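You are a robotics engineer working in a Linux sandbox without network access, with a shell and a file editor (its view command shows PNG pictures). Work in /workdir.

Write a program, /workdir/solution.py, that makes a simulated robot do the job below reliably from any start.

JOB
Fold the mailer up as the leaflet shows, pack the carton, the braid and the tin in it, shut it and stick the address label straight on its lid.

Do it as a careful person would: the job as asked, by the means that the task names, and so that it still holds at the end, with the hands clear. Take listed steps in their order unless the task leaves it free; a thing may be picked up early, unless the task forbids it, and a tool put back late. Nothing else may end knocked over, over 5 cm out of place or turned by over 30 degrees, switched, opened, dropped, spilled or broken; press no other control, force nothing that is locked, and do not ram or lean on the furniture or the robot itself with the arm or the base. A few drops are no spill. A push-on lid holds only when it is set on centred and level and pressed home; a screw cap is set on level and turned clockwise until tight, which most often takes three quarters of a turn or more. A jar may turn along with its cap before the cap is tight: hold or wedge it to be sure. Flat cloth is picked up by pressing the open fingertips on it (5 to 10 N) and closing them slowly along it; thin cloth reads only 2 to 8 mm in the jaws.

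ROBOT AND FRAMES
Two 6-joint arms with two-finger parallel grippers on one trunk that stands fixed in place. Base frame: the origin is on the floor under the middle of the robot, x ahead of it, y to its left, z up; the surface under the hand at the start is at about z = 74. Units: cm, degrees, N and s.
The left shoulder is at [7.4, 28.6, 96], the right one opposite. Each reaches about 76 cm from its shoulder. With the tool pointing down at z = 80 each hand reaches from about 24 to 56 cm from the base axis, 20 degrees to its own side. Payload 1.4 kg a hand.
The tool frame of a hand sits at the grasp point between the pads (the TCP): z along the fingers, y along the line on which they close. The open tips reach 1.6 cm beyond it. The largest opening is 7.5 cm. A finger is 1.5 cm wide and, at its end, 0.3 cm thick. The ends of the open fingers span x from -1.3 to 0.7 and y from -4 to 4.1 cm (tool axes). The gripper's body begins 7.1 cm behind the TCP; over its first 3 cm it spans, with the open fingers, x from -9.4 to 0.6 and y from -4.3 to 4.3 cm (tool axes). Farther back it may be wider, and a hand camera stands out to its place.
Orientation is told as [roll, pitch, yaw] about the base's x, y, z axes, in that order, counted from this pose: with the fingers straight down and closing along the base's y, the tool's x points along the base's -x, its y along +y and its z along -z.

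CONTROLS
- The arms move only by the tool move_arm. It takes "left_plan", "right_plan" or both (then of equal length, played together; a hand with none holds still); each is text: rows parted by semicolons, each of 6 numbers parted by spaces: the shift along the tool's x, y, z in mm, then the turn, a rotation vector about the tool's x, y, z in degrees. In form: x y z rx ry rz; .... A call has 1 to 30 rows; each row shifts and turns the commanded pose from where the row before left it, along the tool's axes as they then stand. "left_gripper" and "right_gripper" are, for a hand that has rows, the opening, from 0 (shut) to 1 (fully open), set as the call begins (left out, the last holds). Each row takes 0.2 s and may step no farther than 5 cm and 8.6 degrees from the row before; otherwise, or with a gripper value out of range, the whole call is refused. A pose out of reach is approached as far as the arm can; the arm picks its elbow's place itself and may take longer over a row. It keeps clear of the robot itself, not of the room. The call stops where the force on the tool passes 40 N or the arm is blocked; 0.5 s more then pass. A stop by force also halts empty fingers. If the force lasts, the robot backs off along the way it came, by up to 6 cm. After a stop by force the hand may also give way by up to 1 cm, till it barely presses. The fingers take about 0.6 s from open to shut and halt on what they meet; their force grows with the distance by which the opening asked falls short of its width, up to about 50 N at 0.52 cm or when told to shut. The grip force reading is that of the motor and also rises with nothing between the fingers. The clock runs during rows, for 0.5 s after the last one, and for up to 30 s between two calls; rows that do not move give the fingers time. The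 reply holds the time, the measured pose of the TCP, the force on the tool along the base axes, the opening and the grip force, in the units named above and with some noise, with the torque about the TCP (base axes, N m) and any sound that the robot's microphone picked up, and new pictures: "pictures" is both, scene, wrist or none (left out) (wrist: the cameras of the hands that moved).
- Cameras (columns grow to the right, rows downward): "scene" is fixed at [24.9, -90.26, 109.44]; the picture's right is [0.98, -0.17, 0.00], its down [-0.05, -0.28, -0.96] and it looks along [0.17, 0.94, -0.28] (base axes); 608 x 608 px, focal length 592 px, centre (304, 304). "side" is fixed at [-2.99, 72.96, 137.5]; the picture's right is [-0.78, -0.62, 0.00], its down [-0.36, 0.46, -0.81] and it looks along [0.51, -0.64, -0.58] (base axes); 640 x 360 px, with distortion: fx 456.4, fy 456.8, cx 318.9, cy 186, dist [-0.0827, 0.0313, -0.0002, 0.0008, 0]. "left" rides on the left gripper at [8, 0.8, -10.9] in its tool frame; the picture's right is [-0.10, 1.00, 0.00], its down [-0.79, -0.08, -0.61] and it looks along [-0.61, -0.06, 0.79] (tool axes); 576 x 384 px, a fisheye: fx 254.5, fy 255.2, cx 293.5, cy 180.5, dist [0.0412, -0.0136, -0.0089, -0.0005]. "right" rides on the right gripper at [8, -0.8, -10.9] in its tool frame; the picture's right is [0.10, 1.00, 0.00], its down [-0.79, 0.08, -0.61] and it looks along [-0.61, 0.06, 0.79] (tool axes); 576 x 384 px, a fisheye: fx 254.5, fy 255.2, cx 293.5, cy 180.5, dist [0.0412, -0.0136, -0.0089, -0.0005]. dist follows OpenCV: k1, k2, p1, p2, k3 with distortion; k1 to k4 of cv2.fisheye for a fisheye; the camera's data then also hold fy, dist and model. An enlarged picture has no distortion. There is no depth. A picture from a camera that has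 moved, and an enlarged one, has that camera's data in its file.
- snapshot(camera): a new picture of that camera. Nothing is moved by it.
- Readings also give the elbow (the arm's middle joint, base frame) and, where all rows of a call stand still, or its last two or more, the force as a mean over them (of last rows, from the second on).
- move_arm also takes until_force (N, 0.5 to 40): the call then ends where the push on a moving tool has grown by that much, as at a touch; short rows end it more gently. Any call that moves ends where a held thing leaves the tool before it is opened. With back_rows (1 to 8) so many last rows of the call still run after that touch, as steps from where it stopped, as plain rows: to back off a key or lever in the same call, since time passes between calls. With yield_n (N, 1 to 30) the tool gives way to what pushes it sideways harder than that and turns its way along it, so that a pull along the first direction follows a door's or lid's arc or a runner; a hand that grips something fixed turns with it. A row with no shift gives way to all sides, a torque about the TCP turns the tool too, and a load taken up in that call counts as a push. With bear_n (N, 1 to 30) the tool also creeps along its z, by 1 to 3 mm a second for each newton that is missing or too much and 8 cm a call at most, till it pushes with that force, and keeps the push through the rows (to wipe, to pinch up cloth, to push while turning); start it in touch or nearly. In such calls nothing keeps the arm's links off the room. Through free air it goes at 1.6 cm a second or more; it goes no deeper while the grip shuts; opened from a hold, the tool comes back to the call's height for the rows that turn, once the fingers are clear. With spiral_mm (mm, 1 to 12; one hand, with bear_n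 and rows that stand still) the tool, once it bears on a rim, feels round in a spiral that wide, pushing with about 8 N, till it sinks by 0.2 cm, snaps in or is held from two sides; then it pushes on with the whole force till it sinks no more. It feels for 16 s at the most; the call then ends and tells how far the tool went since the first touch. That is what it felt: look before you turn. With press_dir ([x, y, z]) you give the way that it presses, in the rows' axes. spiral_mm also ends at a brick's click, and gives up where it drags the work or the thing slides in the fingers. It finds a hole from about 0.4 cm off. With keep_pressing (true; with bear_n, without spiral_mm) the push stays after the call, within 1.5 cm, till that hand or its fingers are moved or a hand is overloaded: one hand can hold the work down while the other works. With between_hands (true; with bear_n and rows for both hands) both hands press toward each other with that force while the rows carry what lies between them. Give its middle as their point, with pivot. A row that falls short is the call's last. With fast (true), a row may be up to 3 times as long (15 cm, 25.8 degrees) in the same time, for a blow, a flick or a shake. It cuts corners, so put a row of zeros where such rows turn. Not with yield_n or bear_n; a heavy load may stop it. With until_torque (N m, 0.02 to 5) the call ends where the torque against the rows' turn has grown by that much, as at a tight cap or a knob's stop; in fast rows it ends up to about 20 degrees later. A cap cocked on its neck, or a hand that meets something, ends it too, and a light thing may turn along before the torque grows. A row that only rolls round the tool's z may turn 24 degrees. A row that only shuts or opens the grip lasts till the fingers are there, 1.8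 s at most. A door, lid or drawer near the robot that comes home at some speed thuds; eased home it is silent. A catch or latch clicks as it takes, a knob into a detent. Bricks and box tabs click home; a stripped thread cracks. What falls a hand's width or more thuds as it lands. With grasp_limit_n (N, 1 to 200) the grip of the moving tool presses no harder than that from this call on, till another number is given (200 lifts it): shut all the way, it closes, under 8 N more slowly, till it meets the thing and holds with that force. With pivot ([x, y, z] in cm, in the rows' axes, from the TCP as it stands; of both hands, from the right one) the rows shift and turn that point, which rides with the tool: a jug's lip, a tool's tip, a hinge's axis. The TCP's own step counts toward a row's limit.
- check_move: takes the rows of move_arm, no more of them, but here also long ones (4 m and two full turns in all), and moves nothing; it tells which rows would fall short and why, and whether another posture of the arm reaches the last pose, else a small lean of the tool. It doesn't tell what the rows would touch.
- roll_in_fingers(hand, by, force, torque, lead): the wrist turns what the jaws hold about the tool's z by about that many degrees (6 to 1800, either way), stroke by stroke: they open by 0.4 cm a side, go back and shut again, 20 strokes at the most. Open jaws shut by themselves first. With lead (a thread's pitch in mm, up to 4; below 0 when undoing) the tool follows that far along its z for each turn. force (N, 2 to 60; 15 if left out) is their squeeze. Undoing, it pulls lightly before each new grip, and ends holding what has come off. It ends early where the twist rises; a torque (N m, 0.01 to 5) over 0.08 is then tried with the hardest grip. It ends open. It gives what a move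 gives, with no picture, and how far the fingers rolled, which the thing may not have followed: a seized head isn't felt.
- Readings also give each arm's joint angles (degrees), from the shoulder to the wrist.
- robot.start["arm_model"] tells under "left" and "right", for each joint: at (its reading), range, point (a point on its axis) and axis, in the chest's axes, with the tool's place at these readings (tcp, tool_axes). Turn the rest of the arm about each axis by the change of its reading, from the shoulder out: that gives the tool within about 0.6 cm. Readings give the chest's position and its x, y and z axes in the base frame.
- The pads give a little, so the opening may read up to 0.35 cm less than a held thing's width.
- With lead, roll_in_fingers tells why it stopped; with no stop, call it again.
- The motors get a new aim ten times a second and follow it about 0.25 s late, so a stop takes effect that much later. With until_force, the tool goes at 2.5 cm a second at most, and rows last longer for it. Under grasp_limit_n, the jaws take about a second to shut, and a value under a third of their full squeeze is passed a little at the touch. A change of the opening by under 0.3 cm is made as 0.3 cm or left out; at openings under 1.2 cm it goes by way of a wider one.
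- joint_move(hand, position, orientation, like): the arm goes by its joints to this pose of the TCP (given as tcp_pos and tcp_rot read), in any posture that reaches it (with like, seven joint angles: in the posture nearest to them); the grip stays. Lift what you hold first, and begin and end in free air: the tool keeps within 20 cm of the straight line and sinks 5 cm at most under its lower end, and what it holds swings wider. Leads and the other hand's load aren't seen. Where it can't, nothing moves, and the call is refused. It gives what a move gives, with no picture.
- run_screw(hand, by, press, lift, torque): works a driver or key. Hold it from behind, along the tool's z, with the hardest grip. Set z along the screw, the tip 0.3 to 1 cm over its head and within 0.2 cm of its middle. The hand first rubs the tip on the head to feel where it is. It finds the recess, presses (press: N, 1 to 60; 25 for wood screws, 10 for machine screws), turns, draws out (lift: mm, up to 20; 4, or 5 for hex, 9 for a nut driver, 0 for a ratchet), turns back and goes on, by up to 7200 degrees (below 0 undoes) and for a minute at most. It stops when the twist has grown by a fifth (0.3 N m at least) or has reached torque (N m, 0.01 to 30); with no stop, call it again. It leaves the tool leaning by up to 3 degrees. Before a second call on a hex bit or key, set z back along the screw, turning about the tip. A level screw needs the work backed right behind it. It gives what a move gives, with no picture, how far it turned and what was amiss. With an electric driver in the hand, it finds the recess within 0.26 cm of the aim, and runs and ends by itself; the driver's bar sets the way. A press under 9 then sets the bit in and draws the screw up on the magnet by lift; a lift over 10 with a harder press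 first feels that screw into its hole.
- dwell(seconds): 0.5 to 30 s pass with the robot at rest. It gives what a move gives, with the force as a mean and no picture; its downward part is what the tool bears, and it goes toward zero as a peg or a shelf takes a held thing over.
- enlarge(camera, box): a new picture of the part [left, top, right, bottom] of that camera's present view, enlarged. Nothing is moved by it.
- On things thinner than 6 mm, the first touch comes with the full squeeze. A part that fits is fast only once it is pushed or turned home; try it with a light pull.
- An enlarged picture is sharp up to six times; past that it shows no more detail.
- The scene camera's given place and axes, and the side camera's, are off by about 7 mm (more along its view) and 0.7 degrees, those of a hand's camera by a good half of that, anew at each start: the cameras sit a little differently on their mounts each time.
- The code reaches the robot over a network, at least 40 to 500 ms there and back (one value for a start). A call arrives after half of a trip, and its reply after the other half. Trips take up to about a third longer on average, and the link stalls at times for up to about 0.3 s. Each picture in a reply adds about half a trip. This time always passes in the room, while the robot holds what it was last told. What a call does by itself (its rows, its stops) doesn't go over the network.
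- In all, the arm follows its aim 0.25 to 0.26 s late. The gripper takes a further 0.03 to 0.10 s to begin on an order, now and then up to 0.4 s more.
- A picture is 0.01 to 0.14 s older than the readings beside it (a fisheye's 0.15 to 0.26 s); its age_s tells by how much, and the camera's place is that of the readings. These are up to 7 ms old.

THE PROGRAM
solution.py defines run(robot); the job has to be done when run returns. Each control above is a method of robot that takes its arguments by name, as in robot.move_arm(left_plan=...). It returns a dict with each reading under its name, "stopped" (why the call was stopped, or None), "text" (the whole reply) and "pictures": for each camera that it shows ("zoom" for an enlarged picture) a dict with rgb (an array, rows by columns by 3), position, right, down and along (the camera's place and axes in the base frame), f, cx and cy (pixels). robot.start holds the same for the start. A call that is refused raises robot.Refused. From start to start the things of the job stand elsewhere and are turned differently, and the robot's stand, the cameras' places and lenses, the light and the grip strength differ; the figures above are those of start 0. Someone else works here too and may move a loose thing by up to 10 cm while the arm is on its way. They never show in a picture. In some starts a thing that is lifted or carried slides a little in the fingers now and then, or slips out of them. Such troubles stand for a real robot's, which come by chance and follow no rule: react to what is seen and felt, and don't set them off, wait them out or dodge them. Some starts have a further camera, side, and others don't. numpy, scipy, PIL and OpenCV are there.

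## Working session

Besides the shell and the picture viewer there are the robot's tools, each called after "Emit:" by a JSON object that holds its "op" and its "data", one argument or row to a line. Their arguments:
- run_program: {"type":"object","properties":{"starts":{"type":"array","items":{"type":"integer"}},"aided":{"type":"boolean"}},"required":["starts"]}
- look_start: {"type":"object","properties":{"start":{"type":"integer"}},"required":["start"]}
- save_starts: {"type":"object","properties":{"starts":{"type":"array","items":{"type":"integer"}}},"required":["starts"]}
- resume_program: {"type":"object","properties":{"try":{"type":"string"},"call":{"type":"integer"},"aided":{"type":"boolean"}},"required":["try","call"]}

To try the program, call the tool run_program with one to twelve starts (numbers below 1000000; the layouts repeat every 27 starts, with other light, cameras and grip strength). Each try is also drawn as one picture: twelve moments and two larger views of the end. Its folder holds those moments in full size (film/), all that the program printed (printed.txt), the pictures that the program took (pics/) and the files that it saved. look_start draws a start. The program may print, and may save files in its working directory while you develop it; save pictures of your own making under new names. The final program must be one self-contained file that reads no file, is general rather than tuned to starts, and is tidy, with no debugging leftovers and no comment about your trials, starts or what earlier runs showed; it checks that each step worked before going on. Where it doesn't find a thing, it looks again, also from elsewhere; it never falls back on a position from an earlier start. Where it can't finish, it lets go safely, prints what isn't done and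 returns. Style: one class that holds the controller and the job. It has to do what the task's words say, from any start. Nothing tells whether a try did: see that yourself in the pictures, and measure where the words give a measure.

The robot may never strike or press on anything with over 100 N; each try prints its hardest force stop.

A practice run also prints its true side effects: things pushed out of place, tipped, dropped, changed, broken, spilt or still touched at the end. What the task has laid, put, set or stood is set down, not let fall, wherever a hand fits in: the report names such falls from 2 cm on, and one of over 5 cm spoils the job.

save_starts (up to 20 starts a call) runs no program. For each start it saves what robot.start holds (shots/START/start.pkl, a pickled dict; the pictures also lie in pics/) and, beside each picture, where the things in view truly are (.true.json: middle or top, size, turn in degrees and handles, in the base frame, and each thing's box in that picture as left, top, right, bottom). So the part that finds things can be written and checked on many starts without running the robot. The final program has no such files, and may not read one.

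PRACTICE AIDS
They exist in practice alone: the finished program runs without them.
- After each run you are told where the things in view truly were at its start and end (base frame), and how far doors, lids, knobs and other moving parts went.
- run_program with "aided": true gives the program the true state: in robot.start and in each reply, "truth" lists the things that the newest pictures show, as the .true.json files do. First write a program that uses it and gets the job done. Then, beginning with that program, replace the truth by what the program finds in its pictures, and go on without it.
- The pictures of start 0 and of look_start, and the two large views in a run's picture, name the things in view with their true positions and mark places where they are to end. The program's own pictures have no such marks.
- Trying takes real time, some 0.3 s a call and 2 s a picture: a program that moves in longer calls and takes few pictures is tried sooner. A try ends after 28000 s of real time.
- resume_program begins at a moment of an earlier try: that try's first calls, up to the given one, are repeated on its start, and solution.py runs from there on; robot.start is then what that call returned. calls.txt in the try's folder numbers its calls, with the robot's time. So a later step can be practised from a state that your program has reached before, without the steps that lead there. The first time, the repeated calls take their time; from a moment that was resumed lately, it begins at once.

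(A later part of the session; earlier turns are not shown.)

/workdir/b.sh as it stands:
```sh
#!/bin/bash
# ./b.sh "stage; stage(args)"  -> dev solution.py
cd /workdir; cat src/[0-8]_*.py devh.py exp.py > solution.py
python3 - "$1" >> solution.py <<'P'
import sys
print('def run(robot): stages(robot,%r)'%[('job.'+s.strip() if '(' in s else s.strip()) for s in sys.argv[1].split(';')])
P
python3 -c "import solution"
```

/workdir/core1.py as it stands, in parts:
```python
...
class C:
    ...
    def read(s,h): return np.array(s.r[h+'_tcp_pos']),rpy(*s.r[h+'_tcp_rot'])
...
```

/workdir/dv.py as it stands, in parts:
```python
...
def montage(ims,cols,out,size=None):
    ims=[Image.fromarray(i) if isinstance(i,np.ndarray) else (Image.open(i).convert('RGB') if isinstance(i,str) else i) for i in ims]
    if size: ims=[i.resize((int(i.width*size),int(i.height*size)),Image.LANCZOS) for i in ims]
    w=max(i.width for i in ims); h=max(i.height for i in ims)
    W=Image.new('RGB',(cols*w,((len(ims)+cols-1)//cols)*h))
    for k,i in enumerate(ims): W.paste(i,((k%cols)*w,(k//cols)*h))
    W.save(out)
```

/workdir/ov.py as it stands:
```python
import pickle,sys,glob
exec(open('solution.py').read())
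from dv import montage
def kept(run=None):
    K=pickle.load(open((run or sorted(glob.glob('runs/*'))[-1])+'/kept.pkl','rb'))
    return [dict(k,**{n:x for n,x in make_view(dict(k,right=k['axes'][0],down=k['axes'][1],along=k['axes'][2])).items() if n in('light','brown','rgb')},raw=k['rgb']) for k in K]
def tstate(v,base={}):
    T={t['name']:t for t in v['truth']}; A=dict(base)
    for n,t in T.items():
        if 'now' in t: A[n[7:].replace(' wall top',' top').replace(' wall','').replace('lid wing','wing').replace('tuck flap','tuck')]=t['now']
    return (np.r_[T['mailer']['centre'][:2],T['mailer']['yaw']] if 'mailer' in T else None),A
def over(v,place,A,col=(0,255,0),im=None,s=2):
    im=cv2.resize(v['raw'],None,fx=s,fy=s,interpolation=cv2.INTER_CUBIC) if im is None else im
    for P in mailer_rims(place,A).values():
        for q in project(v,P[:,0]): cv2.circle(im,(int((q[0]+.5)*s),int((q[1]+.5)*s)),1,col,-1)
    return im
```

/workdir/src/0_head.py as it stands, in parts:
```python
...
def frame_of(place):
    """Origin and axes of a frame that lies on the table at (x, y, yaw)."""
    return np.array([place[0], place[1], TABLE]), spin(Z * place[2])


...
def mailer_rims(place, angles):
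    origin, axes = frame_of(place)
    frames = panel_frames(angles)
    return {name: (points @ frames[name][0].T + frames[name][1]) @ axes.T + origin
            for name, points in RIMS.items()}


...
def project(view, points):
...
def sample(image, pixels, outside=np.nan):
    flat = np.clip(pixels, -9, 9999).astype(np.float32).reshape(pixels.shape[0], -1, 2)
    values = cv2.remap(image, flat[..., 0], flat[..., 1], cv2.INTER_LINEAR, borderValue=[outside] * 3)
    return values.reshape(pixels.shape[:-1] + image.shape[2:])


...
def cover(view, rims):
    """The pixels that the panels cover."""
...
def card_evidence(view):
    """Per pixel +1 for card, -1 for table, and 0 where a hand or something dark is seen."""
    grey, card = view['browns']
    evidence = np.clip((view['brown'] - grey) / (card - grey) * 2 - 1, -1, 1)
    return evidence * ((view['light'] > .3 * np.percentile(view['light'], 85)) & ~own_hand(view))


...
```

```bash
cd /workdir; export OMP_NUM_THREADS=1 OPENBLAS_NUM_THREADS=1; ./b.sh "look_around"; cat > /tmp/t1.py <<'E'
exec(open('ov.py').read())
def agreement(views, place, angles):
    rims=mailer_rims(place,angles); inside=outside=0; a=b=1
    for view in views:
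        ev=card_evidence(view); mask=cover(view,rims); k=np.ones((21,21))
        inner=mask-cv2.erode(mask,k); outer=cv2.dilate(mask,k)-mask
        inside+=(inner*ev).sum(); a+=(inner*np.abs(ev)).sum(); outside+=(outer*ev).sum(); b+=(outer*np.abs(ev)).sum()
    return inside/a, outside/b
for r in ('046','050','052','061','062','063','068','069'):
    K=kept(glob.glob(f'runs/{r}_*')[0])
    for v in K:
        if v['truth'] is None: continue
        pl,A=tstate(v,v['angles'])
        if pl is None: continue
        pl=pl+[.7,.55,1.1]
        print(r,v['call'],v['hand'],*['%.2f/%.2f'%agreement([v],pl+d,A) for d in ([0,0,0],[1,0,0],[0,1,0],[3,0,0],[0,3,0],[0,0,10])])
E
python3 /tmp/t1.py
```

```text
046 50 left 0.91/-0.92 0.46/-0.75 0.58/-0.69 0.34/-0.43 0.24/-0.38 0.48/-0.12
046 51 right 0.83/-0.99 0.27/-0.91 0.77/-0.63 0.11/-0.68 0.51/-0.33 0.21/-0.44
046 64 left 0.86/-0.94 0.18/-0.85 0.44/-0.82 0.01/-0.72 0.23/-0.59 0.36/-0.15
046 65 right 0.88/-0.97 0.29/-0.75 0.76/-0.70 0.30/-0.34 0.40/-0.43 0.22/-0.31
050 85 left 0.93/-0.92 0.67/-0.24 0.66/-0.75 0.51/0.10 0.39/-0.54 0.40/-0.12
050 86 right 0.99/-0.99 0.82/-0.56 0.88/-0.93 0.46/-0.19 0.64/-0.64 0.47/-0.52
052 100 left 0.97/-0.99 0.69/-0.58 0.74/-0.95 0.31/-0.37 0.42/-0.77 -0.01/-0.62
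052 101 right 0.98/-0.85 0.81/-0.16 0.93/-0.94 0.51/-0.09 0.64/-0.65 0.66/-0.40
052 113 left 1.00/-0.95 0.84/-0.40 0.98/-0.75 0.42/-0.32 0.96/-0.34 0.22/-0.56
052 114 right 0.95/-0.99 0.71/-0.53 0.95/-0.86 0.34/-0.35 0.81/-0.42 0.58/-0.30
061 172 left 0.92/-0.99 0.80/-0.40 0.73/-0.88 0.47/0.24 0.42/-0.67 0.21/-0.28
061 174 left 0.86/-0.94 0.85/-0.68 0.62/-0.92 0.51/0.06 0.39/-0.77 0.37/-0.35
062 207 left 0.87/-0.89 0.89/-0.51 0.51/-0.71 0.74/0.20 -0.03/-0.42 0.46/-0.46
062 208 right 0.90/-0.91 0.88/-0.42 0.80/-0.89 0.78/0.24 0.13/-0.59 0.15/-0.79
063 207 left 0.77/-0.92 0.95/-0.69 0.49/-0.81 0.78/0.12 0.02/-0.47 0.49/-0.45
063 208 right 0.91/-0.99 0.93/-0.58 0.61/-0.87 0.80/0.18 0.04/-0.56 0.08/-0.79
068 274 right 0.92/-0.96 0.74/-0.68 0.79/-0.82 0.25/-0.27 0.47/-0.58 0.49/-0.74
068 279 right 0.58/-0.96 0.10/-0.98 0.69/-0.99 -0.27/-0.66 0.48/-1.00 0.03/-0.96
068 282 right 0.35/-0.96 -0.04/-0.98 0.49/-0.99 -0.34/-0.68 0.36/-1.00 -0.30/-0.93
068 285 right 0.60/-0.95 -0.05/-0.99 0.65/-0.97 -0.41/-0.84 0.44/-0.98 -0.06/-0.92
068 297 right 0.79/-0.88 -0.07/-0.51 0.81/-0.81 -0.25/-0.41 0.54/-0.55 0.12/-0.52
069 213 right 0.94/-0.94 0.42/-0.76 0.91/-0.72 0.08/-0.35 0.69/-0.03 0.07/-0.79
069 215 right 0.87/-1.00 0.89/-0.70 0.68/-0.93 0.74/0.00 0.14/-0.68 -0.01/-0.86
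069 217 right 0.84/-1.00 0.93/-0.87 0.90/-0.89 0.95/-0.26 0.86/0.07 0.56/-0.96
069 219 right 0.91/-1.00 0.93/-0.91 0.98/-0.96 0.95/-0.37 0.99/0.33 0.86/-0.96
069 225 right 0.84/-0.99 0.89/-0.66 0.71/-0.86 0.74/0.15 0.33/-0.45 0.12/-0.91
069 234 right 0.94/-0.94 0.31/-0.78 0.91/-0.73 -0.05/-0.47 0.68/-0.01 0.02/-0.79
069 236 right 0.77/-0.96 0.41/-0.82 0.82/-0.78 -0.30/-0.53 0.87/-0.27 -0.11/-0.97
069 238 right 0.63/-0.98 0.23/-0.74 0.72/-0.85 -0.62/-0.54 0.88/-0.57 -0.08/-0.96
069 240 right 0.83/-0.95 0.08/-0.95 0.89/-0.70 -0.60/-1.00 0.94/0.07 0.04/-0.97
069 246 right 0.87/-1.00 0.89/-0.65 0.73/-0.86 0.74/0.15 0.34/-0.44 0.14/-0.90
069 255 right 0.95/-0.96 0.25/-0.76 0.91/-0.76 -0.04/-0.47 0.70/-0.04 -0.00/-0.79
069 257 right 1.00/-0.86 0.03/-0.99 1.00/-0.27 -0.39/-0.82 1.00/0.98 -0.08/-1.00
069 259 right 1.00/-0.86 0.02/-1.00 1.00/-0.24 -0.50/-0.96 1.00/0.98 -0.12/-1.00
069 265 right 0.86/-0.99 0.95/-0.69 0.67/-0.80 0.78/0.15 0.31/-0.43 0.12/-0.87
069 274 right 0.76/-0.37 0.22/-0.74 0.47/-0.42 -0.23/-0.60 0.47/-0.19 0.23/-0.60
```

```bash
cd /workdir; export OMP_NUM_THREADS=1 OPENBLAS_NUM_THREADS=1; cat > /tmp/t2.py <<'E'
exec(open('ov.py').read())
K=kept('runs/068_start2'); K2=kept('runs/069_start2')
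montage([k['raw'] for k in K[1:]]+[K2[-1]['raw'],K[0]['raw']],3,'v/m.png',.85)
for k in K: print(k['call'],[ (t['centre'],t['yaw'],t['tilt']) for t in k['truth'] if t['name']=='address label'])
E
python3 /tmp/t2.py
```

```text
274 [([38.2, 42.5, 88.0], -68.0, 51)]
279 [([40.4, -3.9, 86.2], -85.0, 47)]
282 [([40.5, -3.9, 84.4], -85.0, 42)]
285 [([39.6, -4.2, 82.3], -85.0, 2)]
297 [([39.2, -4.2, 81.6], -84.0, 3)]
```

View /workdir/v/m.png

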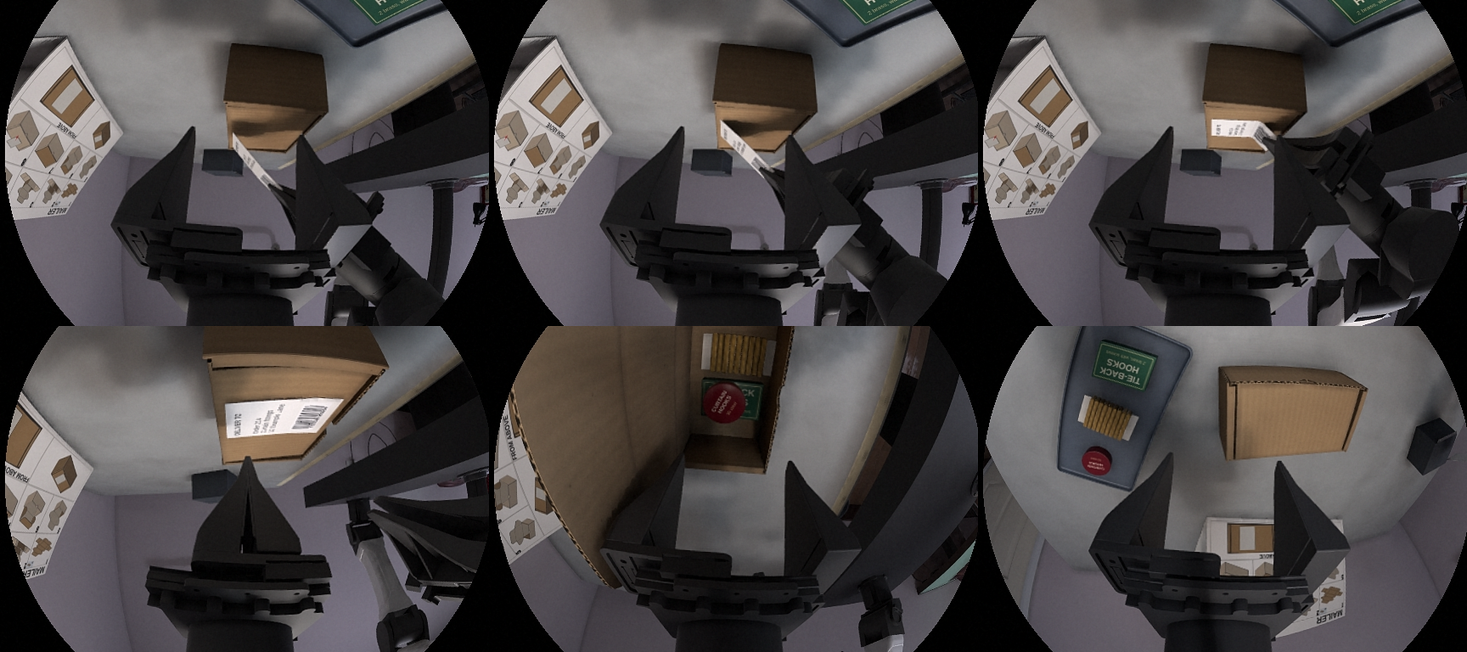

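```bash
cd /workdir; export OMP_NUM_THREADS=1 OPENBLAS_NUM_THREADS=1; cat > /tmp/t3.py <<'E'
exec(open('ov.py').read())
v=kept('runs/069_start2')[-1]
o,B=frame_of(v['place']); u,w=np.meshgrid(np.arange(-9,9,.04),np.arange(5.5,-5.5,-.04))
P=o+np.stack([u,w,0*u+1.9],-1)@B.T; px=project(v,P)
rgb=sample(v['rgb'],px,0); s=rgb.sum(-1)+30
ims=[np.uint8(np.clip(rgb*2,0,255))]
for m in [(1,0,-1),(0,2,-2),(-1,2,-1)]:
    val=rgb@np.array(m)/s; ims.append(np.uint8(np.clip(val*500,0,255))[...,None].repeat(3,-1))
    print(m,[round(float(np.median(val[(abs(u-a)<.8)&(abs(w-b)<.8)])),2) for a,b in ((3.1,0),(7,0),(-7,0),(0,-5.4))])
print([np.median(rgb[(abs(u-a)<.8)&(abs(w-b)<.8)],0) for a,b in ((3.1,0),(7,0),(-7,0))], v['browns'])
montage(ims,2,'v/m.png')
E
python3 /tmp/t3.py
```

```text
(1, 0, -1) [0.25, 0.0, 0.11, 0.22]
(0, 2, -2) [0.29, 0.0, 0.12, 0.19]
(-1, 2, -1) [0.04, 0.0, 0.01, -0.03]
[array([75.04, 55.59, 28.27], dtype=float32), array([0., 0., 0.], dtype=float32), array([52.71, 44.3 , 34.89], dtype=float32)] (np.float32(0.009352974), np.float32(0.12258762))
```

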